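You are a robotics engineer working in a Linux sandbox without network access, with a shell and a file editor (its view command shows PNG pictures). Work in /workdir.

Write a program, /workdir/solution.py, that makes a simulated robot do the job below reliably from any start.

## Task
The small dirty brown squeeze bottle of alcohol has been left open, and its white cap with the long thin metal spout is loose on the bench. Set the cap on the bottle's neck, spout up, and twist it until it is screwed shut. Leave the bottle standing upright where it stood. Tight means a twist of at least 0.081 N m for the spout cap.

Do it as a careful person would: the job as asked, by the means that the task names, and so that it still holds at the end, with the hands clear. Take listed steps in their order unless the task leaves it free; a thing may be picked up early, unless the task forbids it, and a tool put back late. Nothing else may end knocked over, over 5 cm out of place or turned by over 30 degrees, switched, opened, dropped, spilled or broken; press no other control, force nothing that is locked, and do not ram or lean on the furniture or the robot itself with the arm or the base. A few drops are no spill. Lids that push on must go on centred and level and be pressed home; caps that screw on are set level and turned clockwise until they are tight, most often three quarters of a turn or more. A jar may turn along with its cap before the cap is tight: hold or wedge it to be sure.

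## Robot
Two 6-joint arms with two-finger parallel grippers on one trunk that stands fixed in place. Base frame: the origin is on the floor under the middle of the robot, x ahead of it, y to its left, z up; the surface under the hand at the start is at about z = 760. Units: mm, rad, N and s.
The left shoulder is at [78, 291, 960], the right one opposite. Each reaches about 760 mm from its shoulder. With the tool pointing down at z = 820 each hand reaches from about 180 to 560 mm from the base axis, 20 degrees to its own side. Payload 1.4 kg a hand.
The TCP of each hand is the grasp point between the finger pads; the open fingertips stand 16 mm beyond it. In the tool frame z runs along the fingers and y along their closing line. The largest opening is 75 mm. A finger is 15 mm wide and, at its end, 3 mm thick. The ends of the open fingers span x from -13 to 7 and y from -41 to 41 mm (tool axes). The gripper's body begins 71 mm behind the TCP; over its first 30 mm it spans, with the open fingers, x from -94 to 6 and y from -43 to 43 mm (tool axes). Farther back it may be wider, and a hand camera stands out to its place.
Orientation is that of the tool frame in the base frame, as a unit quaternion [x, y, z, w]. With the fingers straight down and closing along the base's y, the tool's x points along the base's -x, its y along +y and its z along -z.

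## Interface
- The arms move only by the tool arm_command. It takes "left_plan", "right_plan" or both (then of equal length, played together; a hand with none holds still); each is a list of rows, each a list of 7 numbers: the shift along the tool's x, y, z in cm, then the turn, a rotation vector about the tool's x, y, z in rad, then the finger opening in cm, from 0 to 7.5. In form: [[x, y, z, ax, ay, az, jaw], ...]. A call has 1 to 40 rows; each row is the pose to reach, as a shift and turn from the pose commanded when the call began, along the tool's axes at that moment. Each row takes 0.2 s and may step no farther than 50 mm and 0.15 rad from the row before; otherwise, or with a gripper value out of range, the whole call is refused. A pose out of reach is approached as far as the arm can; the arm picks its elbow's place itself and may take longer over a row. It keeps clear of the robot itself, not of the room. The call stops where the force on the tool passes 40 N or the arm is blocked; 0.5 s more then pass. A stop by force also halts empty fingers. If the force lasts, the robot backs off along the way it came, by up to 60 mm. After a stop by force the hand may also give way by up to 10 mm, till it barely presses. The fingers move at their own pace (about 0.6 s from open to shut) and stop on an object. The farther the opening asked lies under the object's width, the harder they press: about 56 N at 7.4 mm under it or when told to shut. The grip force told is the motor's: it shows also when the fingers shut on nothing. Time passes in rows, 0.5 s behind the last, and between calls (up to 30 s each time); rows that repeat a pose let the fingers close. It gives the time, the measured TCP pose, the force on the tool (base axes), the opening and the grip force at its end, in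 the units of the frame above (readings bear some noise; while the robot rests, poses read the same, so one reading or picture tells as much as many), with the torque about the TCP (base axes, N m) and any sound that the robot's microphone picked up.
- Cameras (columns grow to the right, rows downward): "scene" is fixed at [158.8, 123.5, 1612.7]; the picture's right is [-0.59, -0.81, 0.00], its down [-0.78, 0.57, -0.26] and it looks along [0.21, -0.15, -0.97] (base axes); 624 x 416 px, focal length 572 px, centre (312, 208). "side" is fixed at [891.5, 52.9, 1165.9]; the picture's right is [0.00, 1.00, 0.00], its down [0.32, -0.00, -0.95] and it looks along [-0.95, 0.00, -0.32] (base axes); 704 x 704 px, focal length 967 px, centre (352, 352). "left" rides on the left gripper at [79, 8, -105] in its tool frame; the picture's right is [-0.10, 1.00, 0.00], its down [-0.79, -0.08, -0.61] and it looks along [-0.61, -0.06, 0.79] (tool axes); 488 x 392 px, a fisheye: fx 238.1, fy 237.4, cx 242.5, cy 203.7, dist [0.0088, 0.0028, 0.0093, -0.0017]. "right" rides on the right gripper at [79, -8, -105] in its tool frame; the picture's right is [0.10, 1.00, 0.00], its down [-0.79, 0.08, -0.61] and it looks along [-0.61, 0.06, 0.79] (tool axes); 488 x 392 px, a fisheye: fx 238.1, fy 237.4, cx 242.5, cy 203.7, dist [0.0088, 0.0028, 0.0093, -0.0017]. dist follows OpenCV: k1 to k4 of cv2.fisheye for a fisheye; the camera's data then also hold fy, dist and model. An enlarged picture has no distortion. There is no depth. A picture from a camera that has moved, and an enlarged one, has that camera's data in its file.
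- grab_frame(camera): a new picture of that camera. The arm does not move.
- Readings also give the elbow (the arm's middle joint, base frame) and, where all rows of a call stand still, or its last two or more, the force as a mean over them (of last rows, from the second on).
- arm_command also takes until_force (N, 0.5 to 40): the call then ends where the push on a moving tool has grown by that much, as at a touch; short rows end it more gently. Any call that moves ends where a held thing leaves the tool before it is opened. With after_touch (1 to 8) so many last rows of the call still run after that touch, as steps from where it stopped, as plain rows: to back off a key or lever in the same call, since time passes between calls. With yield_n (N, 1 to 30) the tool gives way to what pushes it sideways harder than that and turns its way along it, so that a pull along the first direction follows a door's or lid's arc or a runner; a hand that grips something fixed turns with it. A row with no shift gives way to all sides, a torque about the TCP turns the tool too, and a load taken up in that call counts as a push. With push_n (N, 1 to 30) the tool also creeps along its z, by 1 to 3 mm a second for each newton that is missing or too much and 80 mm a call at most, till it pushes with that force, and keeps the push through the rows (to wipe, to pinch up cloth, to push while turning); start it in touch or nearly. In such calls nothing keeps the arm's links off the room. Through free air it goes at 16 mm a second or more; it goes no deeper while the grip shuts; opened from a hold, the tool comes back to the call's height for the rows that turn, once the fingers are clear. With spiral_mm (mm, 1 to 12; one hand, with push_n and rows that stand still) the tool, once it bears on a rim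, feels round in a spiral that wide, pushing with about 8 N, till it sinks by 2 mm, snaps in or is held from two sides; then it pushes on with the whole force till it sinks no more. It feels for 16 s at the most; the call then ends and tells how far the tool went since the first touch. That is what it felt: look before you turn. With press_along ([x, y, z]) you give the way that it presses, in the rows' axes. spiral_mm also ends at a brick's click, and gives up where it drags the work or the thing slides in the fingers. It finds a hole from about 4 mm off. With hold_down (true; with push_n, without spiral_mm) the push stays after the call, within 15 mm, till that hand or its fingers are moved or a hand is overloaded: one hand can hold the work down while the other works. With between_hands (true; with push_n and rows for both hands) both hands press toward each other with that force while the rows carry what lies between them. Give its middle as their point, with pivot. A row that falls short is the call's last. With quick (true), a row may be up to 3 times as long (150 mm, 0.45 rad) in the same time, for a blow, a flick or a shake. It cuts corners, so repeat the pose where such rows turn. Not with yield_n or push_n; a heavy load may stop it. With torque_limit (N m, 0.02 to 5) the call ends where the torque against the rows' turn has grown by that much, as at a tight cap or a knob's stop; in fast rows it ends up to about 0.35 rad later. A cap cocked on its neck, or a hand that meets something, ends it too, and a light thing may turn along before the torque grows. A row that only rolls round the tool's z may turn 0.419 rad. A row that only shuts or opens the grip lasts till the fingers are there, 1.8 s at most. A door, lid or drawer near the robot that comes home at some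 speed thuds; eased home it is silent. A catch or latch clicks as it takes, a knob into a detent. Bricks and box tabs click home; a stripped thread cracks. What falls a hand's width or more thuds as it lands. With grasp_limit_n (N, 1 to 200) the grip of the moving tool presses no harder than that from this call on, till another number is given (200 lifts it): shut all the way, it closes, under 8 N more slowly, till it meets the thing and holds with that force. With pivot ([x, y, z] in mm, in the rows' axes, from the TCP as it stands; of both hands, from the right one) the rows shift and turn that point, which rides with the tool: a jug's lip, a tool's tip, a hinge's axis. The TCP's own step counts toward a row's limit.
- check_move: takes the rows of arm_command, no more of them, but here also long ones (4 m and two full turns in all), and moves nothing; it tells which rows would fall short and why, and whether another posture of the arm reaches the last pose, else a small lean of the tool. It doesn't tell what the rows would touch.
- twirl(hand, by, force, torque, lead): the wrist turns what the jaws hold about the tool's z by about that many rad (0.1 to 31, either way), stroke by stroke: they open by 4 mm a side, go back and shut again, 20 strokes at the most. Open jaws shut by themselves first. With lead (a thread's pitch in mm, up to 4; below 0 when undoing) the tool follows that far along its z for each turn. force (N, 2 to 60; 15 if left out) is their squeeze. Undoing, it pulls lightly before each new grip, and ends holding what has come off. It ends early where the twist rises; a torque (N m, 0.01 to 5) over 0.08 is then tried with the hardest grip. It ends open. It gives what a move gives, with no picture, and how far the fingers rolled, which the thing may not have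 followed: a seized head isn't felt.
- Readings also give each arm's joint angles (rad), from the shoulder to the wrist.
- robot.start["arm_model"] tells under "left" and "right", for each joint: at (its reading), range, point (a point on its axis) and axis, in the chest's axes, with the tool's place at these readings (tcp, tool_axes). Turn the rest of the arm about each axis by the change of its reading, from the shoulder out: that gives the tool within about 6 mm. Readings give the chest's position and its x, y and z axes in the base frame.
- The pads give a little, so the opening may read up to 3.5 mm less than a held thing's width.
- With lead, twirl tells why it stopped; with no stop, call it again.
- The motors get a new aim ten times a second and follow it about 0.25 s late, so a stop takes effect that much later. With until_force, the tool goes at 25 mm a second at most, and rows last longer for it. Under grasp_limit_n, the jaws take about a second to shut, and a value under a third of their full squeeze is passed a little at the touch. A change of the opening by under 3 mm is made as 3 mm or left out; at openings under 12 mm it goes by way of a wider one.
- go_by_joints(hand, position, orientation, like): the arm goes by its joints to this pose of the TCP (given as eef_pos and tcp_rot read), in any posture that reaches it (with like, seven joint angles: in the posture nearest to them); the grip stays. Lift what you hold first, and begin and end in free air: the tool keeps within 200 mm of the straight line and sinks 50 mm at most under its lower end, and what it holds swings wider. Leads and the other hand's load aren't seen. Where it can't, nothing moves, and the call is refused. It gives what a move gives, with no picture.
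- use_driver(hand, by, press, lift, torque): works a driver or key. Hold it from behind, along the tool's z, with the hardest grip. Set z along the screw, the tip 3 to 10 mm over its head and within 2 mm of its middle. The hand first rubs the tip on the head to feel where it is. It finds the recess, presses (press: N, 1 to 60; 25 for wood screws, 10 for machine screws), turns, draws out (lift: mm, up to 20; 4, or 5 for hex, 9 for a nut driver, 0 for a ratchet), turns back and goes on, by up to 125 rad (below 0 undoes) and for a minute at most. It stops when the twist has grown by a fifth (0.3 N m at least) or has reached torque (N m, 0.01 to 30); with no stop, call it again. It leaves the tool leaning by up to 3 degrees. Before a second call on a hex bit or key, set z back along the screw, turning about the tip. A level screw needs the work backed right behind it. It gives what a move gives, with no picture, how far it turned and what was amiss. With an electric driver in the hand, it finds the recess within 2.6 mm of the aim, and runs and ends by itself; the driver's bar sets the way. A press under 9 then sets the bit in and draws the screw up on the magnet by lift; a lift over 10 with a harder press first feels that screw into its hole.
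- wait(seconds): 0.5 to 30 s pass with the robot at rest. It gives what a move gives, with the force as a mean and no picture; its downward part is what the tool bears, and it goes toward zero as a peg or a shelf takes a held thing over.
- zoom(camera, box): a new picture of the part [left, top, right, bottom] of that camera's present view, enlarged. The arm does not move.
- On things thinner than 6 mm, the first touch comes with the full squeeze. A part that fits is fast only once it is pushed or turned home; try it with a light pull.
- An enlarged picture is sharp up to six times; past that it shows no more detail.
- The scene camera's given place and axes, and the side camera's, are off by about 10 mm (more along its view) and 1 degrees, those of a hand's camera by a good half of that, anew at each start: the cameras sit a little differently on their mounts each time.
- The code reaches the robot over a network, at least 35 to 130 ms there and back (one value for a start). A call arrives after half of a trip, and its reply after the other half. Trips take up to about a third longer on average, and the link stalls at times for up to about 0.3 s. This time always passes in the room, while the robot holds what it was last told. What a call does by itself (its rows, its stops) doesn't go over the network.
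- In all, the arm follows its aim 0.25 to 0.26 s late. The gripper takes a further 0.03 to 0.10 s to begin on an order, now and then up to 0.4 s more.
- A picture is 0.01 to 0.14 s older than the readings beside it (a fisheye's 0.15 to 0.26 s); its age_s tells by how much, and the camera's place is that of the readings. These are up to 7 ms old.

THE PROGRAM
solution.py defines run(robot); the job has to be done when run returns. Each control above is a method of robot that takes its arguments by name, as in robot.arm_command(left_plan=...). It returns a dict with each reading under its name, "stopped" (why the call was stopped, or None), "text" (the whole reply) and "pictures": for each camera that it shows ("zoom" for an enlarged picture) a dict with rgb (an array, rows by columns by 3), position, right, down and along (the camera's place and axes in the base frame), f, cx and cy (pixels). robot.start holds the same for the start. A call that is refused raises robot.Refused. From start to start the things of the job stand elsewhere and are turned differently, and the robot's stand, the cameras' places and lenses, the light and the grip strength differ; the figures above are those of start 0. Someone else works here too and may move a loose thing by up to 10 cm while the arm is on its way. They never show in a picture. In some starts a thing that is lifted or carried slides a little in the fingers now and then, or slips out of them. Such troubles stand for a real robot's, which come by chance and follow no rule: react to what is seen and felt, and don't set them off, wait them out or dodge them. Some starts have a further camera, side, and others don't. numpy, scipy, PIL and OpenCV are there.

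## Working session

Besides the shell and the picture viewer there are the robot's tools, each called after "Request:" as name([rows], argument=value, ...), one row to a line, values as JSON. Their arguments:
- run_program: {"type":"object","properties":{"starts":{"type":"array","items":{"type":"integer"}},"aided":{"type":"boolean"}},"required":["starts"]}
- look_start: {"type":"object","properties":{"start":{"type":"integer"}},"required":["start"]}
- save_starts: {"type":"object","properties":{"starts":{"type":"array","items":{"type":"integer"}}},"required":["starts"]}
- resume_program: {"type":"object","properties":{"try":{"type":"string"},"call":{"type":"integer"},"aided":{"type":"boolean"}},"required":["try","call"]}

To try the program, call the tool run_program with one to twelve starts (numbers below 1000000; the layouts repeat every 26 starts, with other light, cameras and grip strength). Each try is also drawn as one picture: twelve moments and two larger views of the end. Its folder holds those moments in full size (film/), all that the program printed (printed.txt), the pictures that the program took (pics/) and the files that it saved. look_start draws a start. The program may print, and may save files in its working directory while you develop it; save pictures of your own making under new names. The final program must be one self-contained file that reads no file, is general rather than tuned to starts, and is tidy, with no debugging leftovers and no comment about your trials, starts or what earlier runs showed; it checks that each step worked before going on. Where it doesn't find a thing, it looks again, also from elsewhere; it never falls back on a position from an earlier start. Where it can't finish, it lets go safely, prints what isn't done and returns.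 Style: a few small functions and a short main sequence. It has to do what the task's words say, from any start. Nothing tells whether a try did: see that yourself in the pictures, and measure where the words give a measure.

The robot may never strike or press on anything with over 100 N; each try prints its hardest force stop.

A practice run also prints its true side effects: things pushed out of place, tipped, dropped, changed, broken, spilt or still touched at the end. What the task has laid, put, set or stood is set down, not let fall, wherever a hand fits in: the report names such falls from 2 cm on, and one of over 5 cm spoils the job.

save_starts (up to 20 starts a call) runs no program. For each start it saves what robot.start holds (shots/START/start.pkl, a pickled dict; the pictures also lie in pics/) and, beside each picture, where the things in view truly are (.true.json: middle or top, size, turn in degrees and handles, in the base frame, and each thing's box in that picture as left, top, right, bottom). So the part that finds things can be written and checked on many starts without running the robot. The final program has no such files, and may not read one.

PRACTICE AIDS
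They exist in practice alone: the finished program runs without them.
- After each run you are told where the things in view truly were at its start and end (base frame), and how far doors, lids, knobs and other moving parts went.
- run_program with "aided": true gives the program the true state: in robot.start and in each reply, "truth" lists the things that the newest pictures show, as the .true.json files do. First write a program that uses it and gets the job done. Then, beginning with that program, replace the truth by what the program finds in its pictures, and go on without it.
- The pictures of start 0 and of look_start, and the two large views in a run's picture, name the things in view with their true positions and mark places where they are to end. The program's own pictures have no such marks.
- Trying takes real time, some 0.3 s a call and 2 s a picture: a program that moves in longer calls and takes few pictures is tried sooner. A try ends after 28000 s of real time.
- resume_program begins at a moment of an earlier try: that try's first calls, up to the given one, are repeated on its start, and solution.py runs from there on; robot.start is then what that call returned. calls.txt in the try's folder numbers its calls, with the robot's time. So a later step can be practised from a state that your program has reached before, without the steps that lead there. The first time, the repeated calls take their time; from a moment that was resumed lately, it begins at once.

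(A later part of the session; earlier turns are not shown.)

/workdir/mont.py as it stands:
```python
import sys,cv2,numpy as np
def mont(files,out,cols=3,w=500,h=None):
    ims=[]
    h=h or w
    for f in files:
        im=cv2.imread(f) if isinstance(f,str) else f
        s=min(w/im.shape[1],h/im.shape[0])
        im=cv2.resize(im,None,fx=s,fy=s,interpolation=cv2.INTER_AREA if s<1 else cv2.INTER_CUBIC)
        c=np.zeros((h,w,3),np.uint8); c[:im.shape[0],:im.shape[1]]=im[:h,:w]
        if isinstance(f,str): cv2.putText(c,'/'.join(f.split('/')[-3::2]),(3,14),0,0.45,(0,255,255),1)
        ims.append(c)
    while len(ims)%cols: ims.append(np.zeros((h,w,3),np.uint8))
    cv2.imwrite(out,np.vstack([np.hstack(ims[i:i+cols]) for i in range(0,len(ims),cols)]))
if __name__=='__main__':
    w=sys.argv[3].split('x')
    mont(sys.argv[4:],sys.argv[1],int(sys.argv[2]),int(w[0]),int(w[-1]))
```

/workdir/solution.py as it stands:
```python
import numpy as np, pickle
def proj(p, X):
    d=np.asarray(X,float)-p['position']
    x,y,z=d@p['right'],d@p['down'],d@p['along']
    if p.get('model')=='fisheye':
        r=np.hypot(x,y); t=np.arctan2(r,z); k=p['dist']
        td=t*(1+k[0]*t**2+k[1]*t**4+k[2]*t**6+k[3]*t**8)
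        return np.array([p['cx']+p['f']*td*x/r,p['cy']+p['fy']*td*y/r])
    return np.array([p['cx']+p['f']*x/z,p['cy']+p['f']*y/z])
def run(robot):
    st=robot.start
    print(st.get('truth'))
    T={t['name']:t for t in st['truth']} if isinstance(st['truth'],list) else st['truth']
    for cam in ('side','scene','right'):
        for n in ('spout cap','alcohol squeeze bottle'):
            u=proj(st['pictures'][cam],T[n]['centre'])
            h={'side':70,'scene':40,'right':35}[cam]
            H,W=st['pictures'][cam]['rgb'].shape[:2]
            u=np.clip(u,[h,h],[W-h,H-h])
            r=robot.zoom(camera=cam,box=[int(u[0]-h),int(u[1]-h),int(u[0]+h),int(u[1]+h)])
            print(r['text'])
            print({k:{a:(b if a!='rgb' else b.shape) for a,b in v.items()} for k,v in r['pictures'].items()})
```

View /workdir/v/m.png

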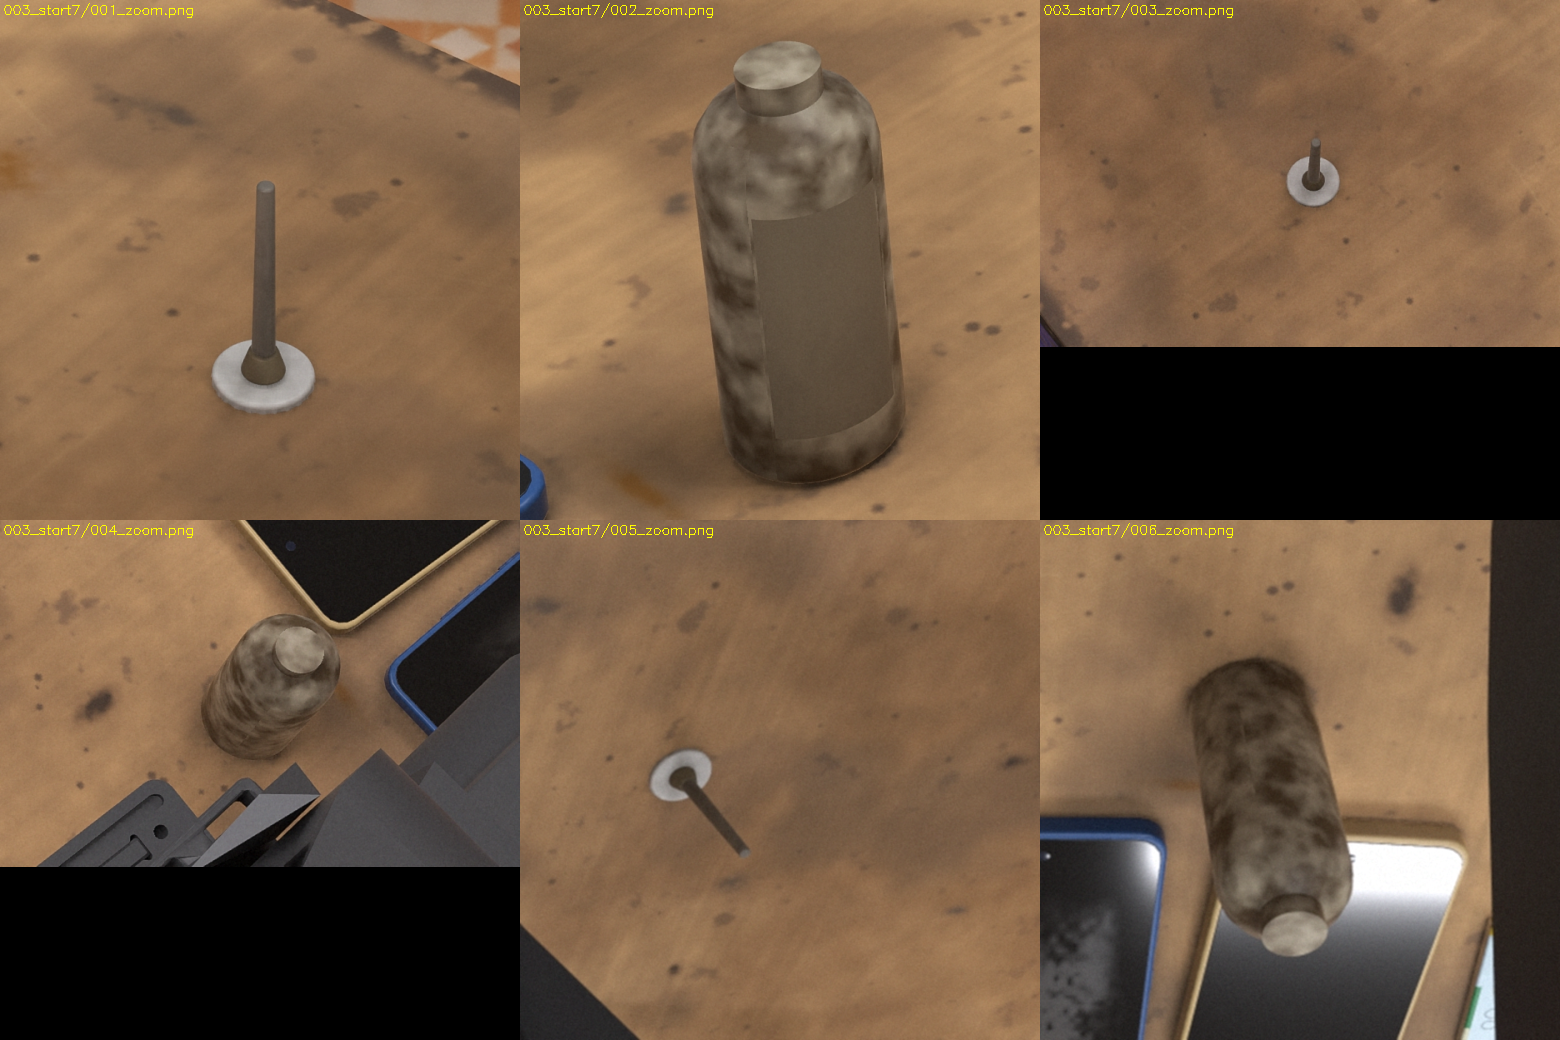

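```bash
cd /workdir; mkdir -p dev; cat > dev/base.py <<'E'
import numpy as np, pickle, cv2, time
from scipy.spatial.transform import Rotation as Rot
np.set_printoptions(precision=2,suppress=True,linewidth=160)
def proj(p, X):
    d=np.asarray(X,float)-p['position']
    x,y,z=d@p['right'],d@p['down'],d@p['along']
    if p.get('model')=='fisheye':
        r=np.hypot(x,y); t=np.arctan2(r,z); k=p['dist']
        td=t*(1+k[0]*t**2+k[1]*t**4+k[2]*t**6+k[3]*t**8)
        return np.stack([p['cx']+p['f']*td*x/r,p['cy']+p['fy']*td*y/r],-1)
    return np.stack([p['cx']+p['f']*x/z,p['cy']+p['f']*y/z],-1)
DOWN=Rot.from_quat([0,1,0,0])
def tool(yaw=0,pitch=0):
    "yaw about base z; pitch: fingers lean forward from straight down (degrees)"
    return Rot.from_euler('z',yaw,degrees=True)*Rot.from_euler('y',-pitch,degrees=True)*DOWN
class R:
    def __init__(s,robot):
        s.r=robot; s.last=robot.start; s.log=[]; s.jaw={'left':7.5,'right':7.5}
        s.cmd={h:s.pose(h) for h in s.jaw}
    def pose(s,h): return np.array(s.last[h+'_eef_pos']),Rot.from_quat(s.last[h+'_tcp_rot'])
    def call(s,name,tag='',**k):
        r=getattr(s.r,name)(**k)
        if 'left_eef_pos' in r: s.last=r
        s.log.append((name,tag,k,dict(r),s.last if name in('zoom','grab_frame') else None))
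        return r
    def move(s,h,p=None,q=None,jaw=None,step=30,astep=0.12,hold=1,tag='',**k):
        p0,q0=s.cmd[h]
        p=p0 if p is None else np.array(p,float); q=q0 if q is None else q
        if jaw is not None: s.jaw[h]=jaw
        d=q0.inv().apply(p-p0); w=(q0.inv()*q).as_rotvec()
        n=max(1,int(np.ceil(max(np.linalg.norm(d)/step,np.linalg.norm(w)/astep))))
        rows=[[*(d*i/n/10),*(w*i/n),s.jaw[h]] for i in range(1,n+1)]
        rows+=[rows[-1]]*hold
        r=s.call('arm_command',tag,**{h+'_plan':[[float(x) for x in row] for row in rows]},**k)
        s.cmd[h]=(p,q)
        pm,qm=s.pose(h)
        print(tag,h,'cmd',p,'err',pm-p,np.degrees((qm*q.inv()).as_rotvec()),'F',r[h+'_contact_force'],'T',r[h+'_torque'],'gap',r[h+'_finger_gap'],r[h+'_grip_force'],'stop',r['stopped'],'t',r['clock'])
        return r
    def zoom(s,cam,u,half,tag=''):
        H,W=s.r.start['pictures'][cam]['rgb'].shape[:2]
        hx,hy=(half,half) if np.isscalar(half) else half
        u=np.clip(u,[hx,hy],[W-hx,H-hy])
        return s.call('zoom',tag,camera=cam,box=[int(u[0]-hx),int(u[1]-hy),int(u[0]+hx),int(u[1]+hy)])['pictures']['zoom']
    def grab(s,cam,tag=''):
        return s.call('grab_frame',tag,camera=cam)['pictures'][cam]
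    def save(s,name='log.pkl'):
        pickle.dump((s.r.start,s.log),open(name,'wb'))
E
cat > dev/e1.py <<'E'
def run(robot):
    a=R(robot)
    try: exp(a,robot)
    finally: a.save()
def exp(a,robot):
    st=robot.start
    T={t['name']:np.array(t['centre']) for t in st['truth']}
    C,B=T['spout cap'],T['alcohol squeeze bottle']
    t=time.time()
    r=a.move('left',[250,330,1000],tool())
    print(r['text'],list(r['pictures']),time.time()-t)
    a.move('right',[250,-330,1000],tool())
    sc=a.grab('scene','clear')
    a.zoom('scene',proj(sc,(B+C)/2),(156,104),'map2')
    a.zoom('scene',proj(sc,(B+C)/2),(104,69),'map3')
    for z in (900,850,820):
        a.move('right',[C[0],C[1],z],tool(30),tag=f'cap{z}')
        p=a.grab('right',f'cap{z}')
        a.zoom('right',proj(p,C),60,f'capz{z}')
    a.zoom('right',(243,200),100,'fingers')
    p0=a.cmd['right'][0].copy()
    for ax in range(3):
        for d in (1,2,3,4,6,4,3,2,1,0,-2,-4,0):
            p=p0.copy(); p[ax]+=d
            a.move('right',p,tag=f'small{ax} {d}')
    a.move('right',[C[0],C[1],950])
    a.move('right',[300,-300,1000],tool())
    q=tool(-45,55)
    a.move('left',C+[-80,80,120],q,tag='incl')
    a.grab('left','incl0')
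    a.move('left',C+[-30,30,50],q,tag='incl')
    p=a.grab('left','incl1')
    a.zoom('left',proj(p,C),60,'incl1z')
    a.grab('side'); a.grab('scene')
E
cat dev/base.py dev/e1.py > solution.py
```

```text
(no output)
```

Request:
run_program(starts=[7], aided=true)

```text
start 7: the program ran to its end; ended at 62 s after 63 calls; force stops 0; side effects: none; picture: runs/004_start7/film.png
truly, at the start (base frame, mm): alcohol squeeze bottle middle [510.0, -193.0, 802.0], turned 71.0 degrees; spout cap middle [410.0, -40.0, 782.0], turned 90.0 degrees; bottle side middle [515.0, -179.0, 797.0], slid to -0.0 (shut 0.0, open 5.0); flat screwdriver middle [597.0, 48.0, 822.0], turned 90.0 degrees; star screwdriver middle [597.0, 24.0, 822.0], turned 90.0 degrees; three-wing screwdriver middle [597.0, 72.0, 822.0], turned 90.0 degrees; screwdriver rack middle [595.0, 35.0, 794.0], turned 90.0 degrees; bit case lid middle [631.0, -365.0, 780.0], turned to -0.0 degrees (shut 0.0, open 110.0); customer phone middle [635.0, -245.0, 764.0], turned 92.0 degrees; bottle cap middle [660.0, 165.0, 872.0], turned 30.0 degrees; bit case middle [630.0, -365.0, 769.0], turned 90.0 degrees; customer phone middle [632.0, -158.0, 764.0], turned 88.0 degrees; solder reel middle [610.0, -470.0, 774.0], turned 110.0 degrees; replacement battery middle [635.0, -70.0, 762.0], turned 93.0 degrees; alcohol refill bottle middle [660.0, 165.0, 817.0], turned 30.0 degrees
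truly, at the end (base frame, mm): alcohol squeeze bottle middle [510.0, -193.0, 802.0], turned 71.0 degrees; spout cap middle [410.0, -40.0, 782.0], turned 90.0 degrees; star screwdriver middle [597.0, 24.0, 822.0], turned 90.0 degrees; screwdriver rack middle [595.0, 35.0, 794.0], turned 90.0 degrees; flat screwdriver middle [597.0, 48.0, 822.0], turned 90.0 degrees; bottle side middle [515.0, -179.0, 797.0], slid to -0.0 (shut 0.0, open 5.0); three-wing screwdriver middle [597.0, 72.0, 822.0], turned 90.0 degrees; replacement battery middle [635.0, -70.0, 762.0], turned 93.0 degrees; customer phone middle [632.0, -158.0, 764.0], turned 88.0 degrees; parts tray middle [690.0, 55.0, 767.0], turned 90.0 degrees; alcohol refill bottle middle [660.0, 165.0, 817.0], turned 30.0 degrees; bottle cap middle [660.0, 165.0, 872.0], turned 30.0 degrees; opening pick middle [716.0, -37.0, 761.0], turned -160.0 degrees; opening pick middle [721.0, -71.0, 761.0], turned 130.0 degrees; customer phone middle [635.0, -245.0, 764.0], turned 92.0 degrees; nylon spudger middle [758.0, -9.0, 762.0], turned 93.0 degrees
truly, parts that move: bottle side slides from 0 (shut) to 5 (open) mm: -0 at the start, -0 to -0 on the way, -0 at the end; bit case lid turns from 0 (shut) to 110 (open) degrees: -0 at the start, -0 to -0 on the way, -0 at the end
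mall2 1 right cmd [410. -40. 821.] err [-0.9 -0.6 -3.6] [-0.2   0.3  -0.09] F [-2.2, -2.4, -0.8] T [0.04, -0.02, 0.0] gap 74.9 0.0 stop None t 39.6
small2 2 right cmd [410. -40. 822.] err [-1.  -1.  -4.4] [-0.23  0.41 -0.09] F [-1.7, -1.6, -0.4] T [0.03, -0.02, 0.0] gap 74.9 0.1 stop None t 40.6
small2 3 right cmd [410. -40. 823.] err [-1.4 -0.7 -4.5] [-0.26  0.52 -0.09] F [-0.9, -0.8, -1.6] T [0.01, -0.05, 0.02] gap 74.9 0.2 stop None t 41.7
small2 4 right cmd [410. -40. 824.] err [-1.5 -1.  -4.7] [-0.26  0.52 -0.09] F [-1.7, -1.4, -1.8] T [0.01, -0.01, 0.01] gap 74.9 0.1 stop None t 42.8
small2 6 right cmd [410. -40. 826.] err [-1.7 -1.3 -5.9] [-0.43  0.72 -0.09] F [-1.7, -2.6, -0.9] T [0.05, 0.0, -0.03] gap 74.9 0.1 stop None t 43.8
small2 4 right cmd [410. -40. 824.] err [-0.8 -1.  -3.6] [-0.26  0.52 -0.09] F [-0.8, -1.1, -0.7] T [0.01, -0.01, 0.0] gap 74.9 0.1 stop None t 44.9
small2 3 right cmd [410. -40. 823.] err [-0.8 -0.9 -2.6] [-0.26  0.52 -0.09] F [-0.7, -0.3, -1.7] T [0.02, 0.02, -0.01] gap 74.9 0.0 stop None t 45.9
small2 2 right cmd [410. -40. 822.] err [-0.2 -0.2 -1.8] [-0.2   0.3  -0.09] F [2.9, 2.2, -0.7] T [0.02, -0.01, 0.05] gap 74.9 0.0 stop None t 47.0
small2 1 right cmd [410. -40. 821.] err [-0.7 -0.2 -1.3] [-0.2   0.3  -0.09] F [2.9, 2.6, -0.3] T [0.0, 0.02, 0.01] gap 74.9 0.1 stop None t 48.0
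small2 0 right cmd [410. -40. 820.] err [-1.3 -0.6 -2.1] [-0.23  0.41 -0.09] F [2.6, 1.8, -0.3] T [-0.04, 0.03, -0.01] gap 74.9 0.1 stop None t 49.1
small2 -2 right cmd [410. -40. 818.] err [-0.4 -0.3 -0.1] [-0.2   0.3  -0.09] F [2.7, 2.1, 0.4] T [-0.02, 0.06, -0.01] gap 74.9 0.0 stop None t 50.1
small2 -4 right cmd [410. -40. 816.] err [0.  0.2 0.7] [-0.03  0.11 -0.09] F [3.0, 1.9, 1.0] T [0.01, 0.02, -0.02] gap 74.9 0.0 stop None t 51.2
small2 0 right cmd [410. -40. 820.] err [-1.2 -1.1 -3. ] [-0.23  0.41 -0.09] F [-1.9, -0.4, -1.3] T [0.05, 0.0, 0.01] gap 74.9 0.0 stop None t 52.2
 right cmd [410. -40. 950.] err [  3.6   2.1 -22.7] [ 0.85 -0.96  0.02] F [3.1, 2.9, 0.5] T [0.02, -0.09, -0.02] gap 74.9 0.0 stop None t 53.9
 right cmd [ 300. -300. 1000.] err [  2.   -0.7 -24.4] [-0.11 -0.34 -0.11] F [0.7, 0.5, 0.8] T [-0.04, -0.05, -0.05] gap 74.9 0.1 stop None t 56.7
incl left cmd [330.  40. 902.] err [1.6 0.6 4.8] [-0.3  -0.17  0.1 ] F [0.3, 0.0, 3.1] T [0.06, 0.1, 0.08] gap 74.9 0.1 stop None t 59.7
incl left cmd [380. -10. 832.] err [-1.1  2.8 -1. ] [ 0.13  0.32 -0.06] F [-1.9, 1.8, 1.5] T [0.01, 0.05, -0.02] gap 74.9 0.0 stop None t 61.5
```

```bash
cd /workdir; ls runs; d=$(ls -d runs/* | tail -1); ls $d $d/pics | head -80; cat $d/printed.txt | cut -c1-190
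```

```text
003_start7
004_start7
runs/004_start7:
calls.txt
film
film.png
log.pkl
pics
printed.txt
solution.py

runs/004_start7/pics:
000_left.json
000_left.png
000_right.json
000_right.png
000_scene.json
000_scene.png
000_side.json
000_side.png
003_scene.json
003_scene.png
004_zoom.json
004_zoom.png
005_zoom.json
005_zoom.png
007_right.json
007_right.png
008_zoom.json
008_zoom.png
011_right.json
011_right.png
012_zoom.json
012_zoom.png
014_right.json
014_right.png
015_zoom.json
015_zoom.png
016_zoom.json
016_zoom.png
068_left.json
068_left.png
070_left.json
070_left.png
071_zoom.json
071_zoom.png
072_side.json
072_side.png
073_scene.json
073_scene.png
 left cmd [ 250.  330. 1000.] err [ 0.9  1.3 -0.3] [ 0.46 -0.11  0.11] F [2.4, 0.7, 1.7] T [0.05, -0.03, 0.03] gap 74.9 0.0 stop None t 2.8
clock: 2.8
left_eef_pos: [250.9, 331.3, 999.7]
left_tcp_rot: [-0.001, 1.0, 0.004, 0.001]
left_contact_force: [2.4, 0.7, 1.7]
left_torque: [0.05, -0.03, 0.03]
left_finger_gap: 74.9
left_grip_force: 0.0
left_joint angles: [-0.127, -0.133, 0.0, 1.871, 1.401, 1.58, -0.126]
left_elbow: [44.9, 297.8, 1222.0]
right_eef_pos: [284.1, -273.5, 1000.1]
right_tcp_rot: [0.0, 1.0, 0.004, 0.002]
right_contact_force: [-0.2, 0.1, -0.8]
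right_torque: [0.0, 0.0, 0.01]
right_finger_gap: 74.9
right_grip_force: 0.2
right_joint angles: [0.094, -0.012, 0.0, 1.759, 1.391, 1.564, 0.094]
right_elbow: [76.1, -297.9, 1223.8]
left joints allow a turn about the tool's z of: [2.094, -2.269]
chest position: [-0.0, 0.0, 960.0]
chest axes: [[1.0, 0.0, 0.0], [0.0, 1.0, 0.0], [0.0, 0.0, 1.0]] [] 1.7082393169403076
 right cmd [ 250. -330. 1000.] err [2.1 1.3 0.3] [-0.11 -0.11 -0.23] F [3.0, 0.8, 0.9] T [-0.01, -0.03, -0.01] gap 74.9 0.1 stop None t 4.3
cap900 right cmd [410. -40. 900.] err [ 2.8 -0.5  3.9] [ 0.31 -0.27 -0.34] F [-9.1, -6.7, -3.5] T [0.06, -0.04, -0.03] gap 74.9 0.1 stop None t 8.0
cap850 right cmd [410. -40. 850.] err [4.2 0.7 4.6] [ 0.34 -0.38 -0.34] F [2.2, 0.8, 1.2] T [0.0, 0.06, -0.06] gap 74.9 0.0 stop None t 9.6
cap820 right cmd [410. -40. 820.] err [3.9 1.2 5.2] [ 0.34 -0.38 -0.34] F [-0.7, -0.5, 1.8] T [0.02, 0.03, -0.03] gap 74.9 0.0 stop None t 10.9
small0 1 right cmd [411. -40. 820.] err [2.8 1.1 5.2] [ 0.34 -0.38 -0.34] F [-0.1, -0.9, 1.1] T [-0.01, 0.05, 0.01] gap 74.9 0.0 stop None t 12.4
small0 2 right cmd [412. -40. 820.] err [1.7 0.4 4.6] [ 0.31 -0.27 -0.34] F [-3.3, -2.3, 0.6] T [0.02, 0.0, -0.02] gap 74.9 0.2 stop None t 13.4
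small0 3 right cmd [413. -40. 820.] err [0.7 0.4 4.5] [ 0.31 -0.27 -0.34] F [-3.7, -1.6, 0.0] T [0.02, -0.01, -0.03] gap 74.9 0.0 stop None t 14.5
small0 4 right cmd [414. -40. 820.] err [-0.1  0.4  2.9] [ 0.17 -0.19 -0.34] F [-5.7, -2.8, 0.6] T [0.04, 0.03, -0.06] gap 74.9 0.0 stop None t 15.5
small0 6 right cmd [416. -40. 820.] err [-0.2  1.3  2.4] [ 0.17 -0.19 -0.2 ] F [-6.3, -2.9, 0.3] T [0.06, -0.01, -0.03] gap 74.9 0.0 stop None t 16.6
small0 4 right cmd [414. -40. 820.] err [1.2 1.3 1.2] [ 0.14 -0.08 -0.34] F [2.2, 2.2, 0.4] T [0.0, 0.07, -0.06] gap 74.9 0.1 stop None t 17.6
small0 3 right cmd [413. -40. 820.] err [0.9 0.7 0.2] [ 0.11  0.03 -0.2 ] F [3.9, 2.6, 0.1] T [-0.01, 0.04, -0.01] gap 74.9 0.1 stop None t 18.7
small0 2 right cmd [412. -40. 820.] err [-0.9 -0.9 -3.1] [-0.26  0.52 -0.2 ] F [3.6, 2.1, 0.0] T [0.0, 0.01, 0.01] gap 74.9 0.1 stop None t 19.7
small0 1 right cmd [411. -40. 820.] err [ 0.1 -0.9 -3.1] [-0.26  0.52 -0.2 ] F [3.5, 2.5, -0.2] T [-0.01, 0.07, -0.01] gap 74.9 0.1 stop None t 20.8
small0 0 right cmd [410. -40. 820.] err [-1.  -1.6 -5. ] [-0.49  0.94 -0.09] F [5.0, 2.4, -0.8] T [0.0, -0.01, 0.01] gap 74.9 0.1 stop None t 21.8
small0 -2 right cmd [408. -40. 820.] err [-0.7 -2.3 -6. ] [-0.6   0.91 -0.09] F [6.0, 4.3, -0.4] T [-0.02, 0.01, 0.03] gap 74.9 0.0 stop None t 22.9
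small0 -4 right cmd [406. -40. 820.] err [-0.2 -2.5 -6.3] [-0.6   0.91  0.02] F [5.9, 4.1, -0.3] T [-0.03, 0.05, 0.04] gap 74.9 0.0 stop None t 23.9
small0 0 right cmd [410. -40. 820.] err [-0.3 -0.5 -2.5] [-0.2   0.3  -0.09] F [-1.3, -1.2, -0.7] T [0.02, -0.02, 0.04] gap 74.9 0.0 stop None t 25.0
small1 1 right cmd [410. -39. 820.] err [ 0.3 -0.7 -1.4] [0.08 0.14 0.02] F [-2.7, -3.0, 0.4] T [0.04, -0.03, -0.03] gap 74.9 0.0 stop None t 26.0
small1 2 right cmd [410. -38. 820.] err [ 0.  -1.2 -1.3] [0.08 0.14 0.02] F [-2.2, -2.3, -0.3] T [0.03, 0.0, 0.02] gap 74.9 0.1 stop None t 27.1
small1 3 right cmd [410. -37. 820.] err [-0.4 -0.6  0.1] [0.11 0.03 0.02] F [-3.3, -2.4, -1.1] T [0.01, -0.01, 0.01] gap 74.9 0.0 stop None t 28.1
small1 4 right cmd [410. -36. 820.] err [ 0.9 -0.3  1.9] [ 0.28 -0.16  0.02] F [-0.2, -0.4, -0.6] T [0.06, 0.01, 0.04] gap 74.9 0.1 stop None t 29.2
small1 6 right cmd [410. -34. 820.] err [ 0.7 -0.7  2.6] [ 0.31 -0.27  0.02] F [-4.5, -3.7, 0.9] T [0.02, -0.01, 0.08] gap 74.9 0.1 stop None t 30.2
small1 4 right cmd [410. -36. 820.] err [1.  1.  2.6] [ 0.31 -0.27  0.02] F [-2.8, -2.6, 0.9] T [0.04, -0.04, 0.02] gap 74.9 0.1 stop None t 31.3
small1 3 right cmd [410. -37. 820.] err [1.5 1.7 2.5] [ 0.31 -0.27  0.02] F [1.1, -0.2, 0.7] T [0.05, 0.04, 0.01] gap 74.9 0.0 stop None t 32.3
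small1 2 right cmd [410. -38. 820.] err [1.6 2.  2.4] [ 0.2  -0.3  -0.09] F [1.7, 1.7, 0.7] T [-0.01, 0.03, 0.01] gap 74.9 0.1 stop None t 33.4
small1 1 right cmd [410. -39. 820.] err [0.9 1.9 1.9] [ 0.17 -0.19 -0.2 ] F [2.4, 2.4, 1.1] T [0.02, 0.03, -0.02] gap 74.9 0.1 stop None t 34.4
small1 0 right cmd [410. -40. 820.] err [-0.2  1.2 -0.1] [-0.06  0.22 -0.2 ] F [3.6, 2.6, 0.1] T [0.04, 0.04, -0.03] gap 74.9 0.1 stop None t 35.4
small1 -2 right cmd [410. -42. 820.] err [-0.8  1.  -1.8] [-0.23  0.41 -0.2 ] F [2.3, 2.4, -0.8] T [-0.05, 0.06, -0.02] gap 74.9 0.1 stop None t 36.5
small1 -4 right cmd [410. -44. 820.] err [-2.4  0.5 -5.6] [-0.46  0.83 -0.34] F [3.8, 2.8, -0.7] T [-0.04, 0.06, -0.05] gap 74.9 0.1 stop None t 37.5
small1 0 right cmd [410. -40. 820.] err [-2.5 -1.9 -5. ] [-0.43  0.72 -0.09] F [-2.7, -1.7, -1.2] T [0.03, -0.01, 0.03] gap 74.9 0.1 stop None t 38.6
small2 1 right cmd [410. -40. 821.] err [-0.9 -0.6 -3.6] [-0.2   0.3  -0.09] F [-2.2, -2.4, -0.8] T [0.04, -0.02, 0.0] gap 74.9 0.0 stop None t 39.6
small2 2 right cmd [410. -40. 822.] err [-1.  -1.  -4.4] [-0.23  0.41 -0.09] F [-1.7, -1.6, -0.4] T [0.03, -0.02, 0.0] gap 74.9 0.1 stop None t 40.6
small2 3 right cmd [410. -40. 823.] err [-1.4 -0.7 -4.5] [-0.26  0.52 -0.09] F [-0.9, -0.8, -1.6] T [0.01, -0.05, 0.02] gap 74.9 0.2 stop None t 41.7
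small2 4 right cmd [410. -40. 824.] err [-1.5 -1.  -4.7] [-0.26  0.52 -0.09] F [-1.7, -1.4, -1.8] T [0.01, -0.01, 0.01] gap 74.9 0.1 stop None t 42.8
small2 6 right cmd [410. -40. 826.] err [-1.7 -1.3 -5.9] [-0.43  0.72 -0.09] F [-1.7, -2.6, -0.9] T [0.05, 0.0, -0.03] gap 74.9 0.1 stop None t 43.8
small2 4 right cmd [410. -40. 824.] err [-0.8 -1.  -3.6] [-0.26  0.52 -0.09] F [-0.8, -1.1, -0.7] T [0.01, -0.01, 0.0] gap 74.9 0.1 stop None t 44.9
small2 3 right cmd [410. -40. 823.] err [-0.8 -0.9 -2.6] [-0.26  0.52 -0.09] F [-0.7, -0.3, -1.7] T [0.02, 0.02, -0.01] gap 74.9 0.0 stop None t 45.9
small2 2 right cmd [410. -40. 822.] err [-0.2 -0.2 -1.8] [-0.2   0.3  -0.09] F [2.9, 2.2, -0.7] T [0.02, -0.01, 0.05] gap 74.9 0.0 stop None t 47.0
small2 1 right cmd [410. -40. 821.] err [-0.7 -0.2 -1.3] [-0.2   0.3  -0.09] F [2.9, 2.6, -0.3] T [0.0, 0.02, 0.01] gap 74.9 0.1 stop None t 48.0
small2 0 right cmd [410. -40. 820.] err [-1.3 -0.6 -2.1] [-0.23  0.41 -0.09] F [2.6, 1.8, -0.3] T [-0.04, 0.03, -0.01] gap 74.9 0.1 stop None t 49.1
small2 -2 right cmd [410. -40. 818.] err [-0.4 -0.3 -0.1] [-0.2   0.3  -0.09] F [2.7, 2.1, 0.4] T [-0.02, 0.06, -0.01] gap 74.9 0.0 stop None t 50.1
small2 -4 right cmd [410. -40. 816.] err [0.  0.2 0.7] [-0.03  0.11 -0.09] F [3.0, 1.9, 1.0] T [0.01, 0.02, -0.02] gap 74.9 0.0 stop None t 51.2
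small2 0 right cmd [410. -40. 820.] err [-1.2 -1.1 -3. ] [-0.23  0.41 -0.09] F [-1.9, -0.4, -1.3] T [0.05, 0.0, 0.01] gap 74.9 0.0 stop None t 52.2
 right cmd [410. -40. 950.] err [  3.6   2.1 -22.7] [ 0.85 -0.96  0.02] F [3.1, 2.9, 0.5] T [0.02, -0.09, -0.02] gap 74.9 0.0 stop None t 53.9
 right cmd [ 300. -300. 1000.] err [  2.   -0.7 -24.4] [-0.11 -0.34 -0.11] F [0.7, 0.5, 0.8] T [-0.04, -0.05, -0.05] gap 74.9 0.1 stop None t 56.7
incl left cmd [330.  40. 902.] err [1.6 0.6 4.8] [-0.3  -0.17  0.1 ] F [0.3, 0.0, 3.1] T [0.06, 0.1, 0.08] gap 74.9 0.1 stop None t 59.7
incl left cmd [380. -10. 832.] err [-1.1  2.8 -1. ] [ 0.13  0.32 -0.06] F [-1.9, 1.8, 1.5] T [0.01, 0.05, -0.02] gap 74.9 0.0 stop None t 61.5
```

```bash
cd /workdir; python3 - <<'E'
import pickle
st,log=pickle.load(open('runs/004_start7/log.pkl','rb'))
for n,t,k,r,_ in log:
    if n=='arm_command':
        L=[l for l in r['text'].split('\n') if not any(l.startswith(x) for x in ('clock','left_','right_','chest'))]
        if len(L)>1 or t=='': print(t,L, r['right_joint angles'])
print([k for k in log[-1][3]], [k for k in log[0][3]])
E
python3 mont.py v/m.png 4 480x400 runs/004_start7/pics/0{03,04,05,07,08,11,12,14,15,16,68,70,71,72,73}*.png
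```

```text
 ["left joints allow a turn about the tool's z of: [2.094, -2.269]"] [0.094, -0.012, 0.0, 1.759, 1.391, 1.564, 0.094]
 ["right joints allow a turn about the tool's z of: [2.269, -2.094]"] [-0.122, -0.129, 0.0, 1.864, 1.405, 1.573, -0.119]
 ['right hand out of reach, approached as far as the arm can: row 5 (row 5: joint 4 at its end (1 is at the shoulder); short by 23.0 mm and 0.0 rad)', "right joints allow a turn about the tool's z of: [1.92, -2.269]"] [0.627, 0.929, 0.0, 0.682, 1.508, 1.569, 0.103]
 ["right joints allow a turn about the tool's z of: [2.094, -2.094]"] [-0.002, 0.047, 0.0, 1.792, 1.297, 1.573, 0.0]
['stopped', 'text', 'taken', 'truth', 'pictures'] ['stopped', 'text', 'clock', 'left_eef_pos', 'left_tcp_rot', 'left_contact_force', 'left_torque', 'left_finger_gap', 'left_grip_force', 'left_joint angles', 'left_elbow', 'right_eef_pos', 'right_tcp_rot', 'right_contact_force', 'right_torque', 'right_finger_gap', 'right_grip_force', 'right_joint angles', 'right_elbow', "left joints allow a turn about the tool's z of", 'chest position', 'chest axes', 'truth', 'pictures']
```

View /workdir/v/m.png

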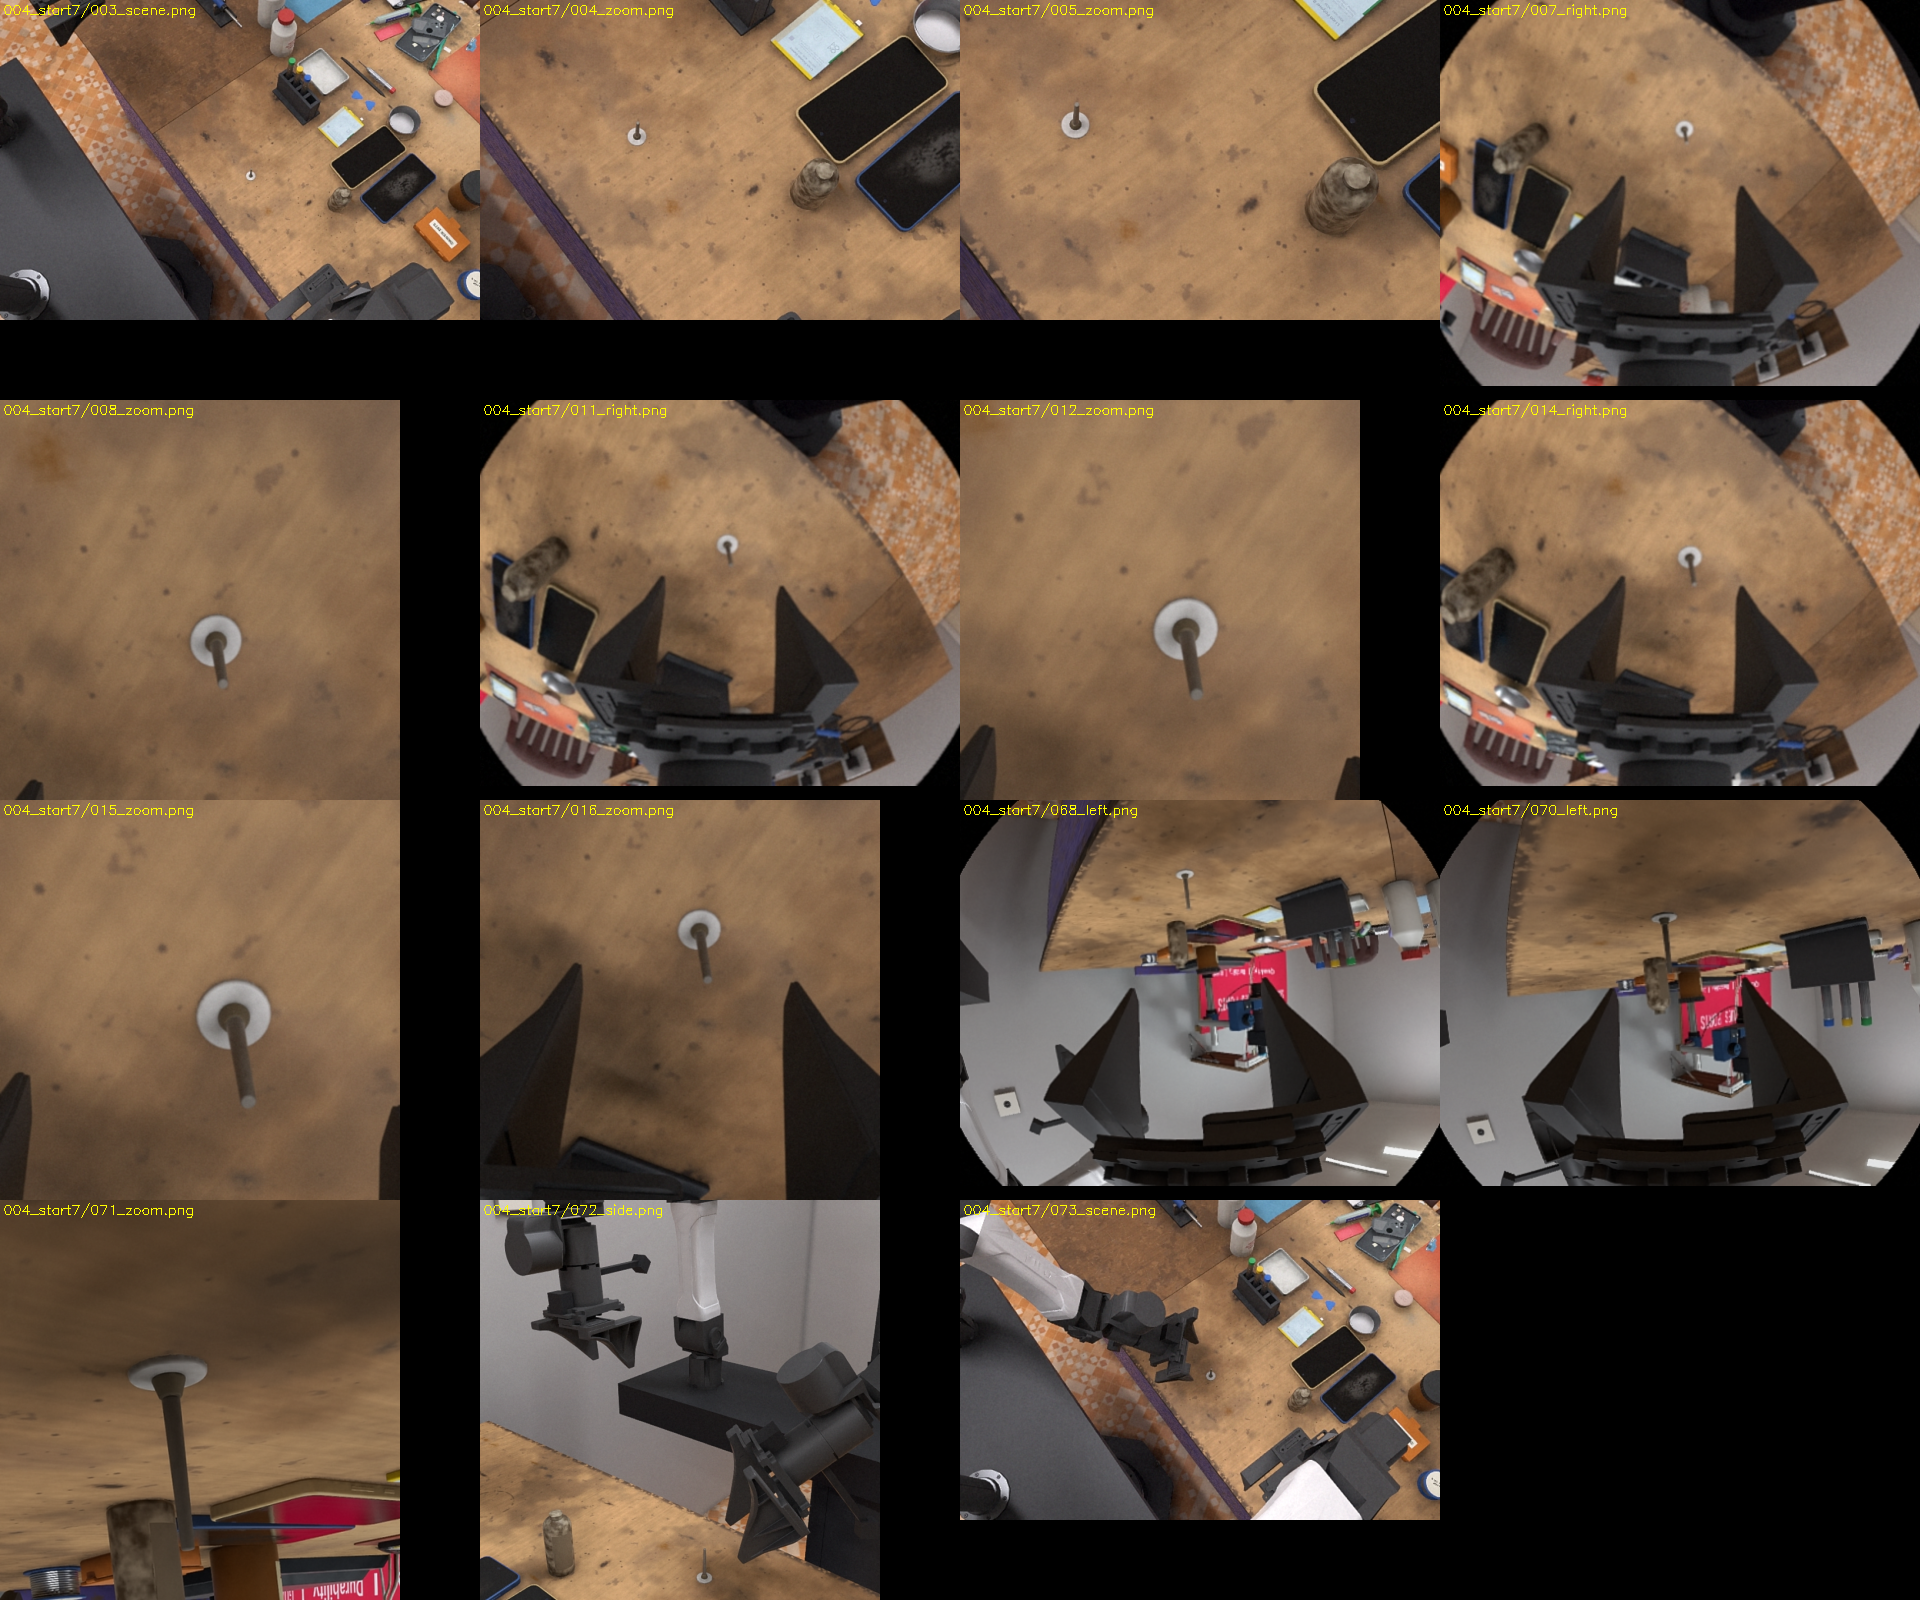

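```bash
cd /workdir; python3 - <<'E'
import cv2,numpy as np
P='runs/004_start7/pics/'
a=cv2.imread(P+'071_zoom.png')[::-1,::-1][40:340,150:380]
a=cv2.resize(a,None,fx=2.6,fy=2.6,interpolation=cv2.INTER_CUBIC)
b=cv2.imread(P+'072_side.png')[250:700,330:704]
b=(255*(b/255.)**0.55).astype(np.uint8)
b=cv2.resize(b,None,fx=780/450,fy=780/450,interpolation=cv2.INTER_CUBIC)
c=cv2.imread(P+'072_side.png')[0:320,20:300]
c=(255*(c/255.)**0.55).astype(np.uint8)
c=cv2.resize(c,None,fx=780/320,fy=780/320,interpolation=cv2.INTER_CUBIC)
cv2.imwrite('v/m.png',np.hstack([a[:780],b[:780],c[:780]]))
E
```

```text
(no output)
```

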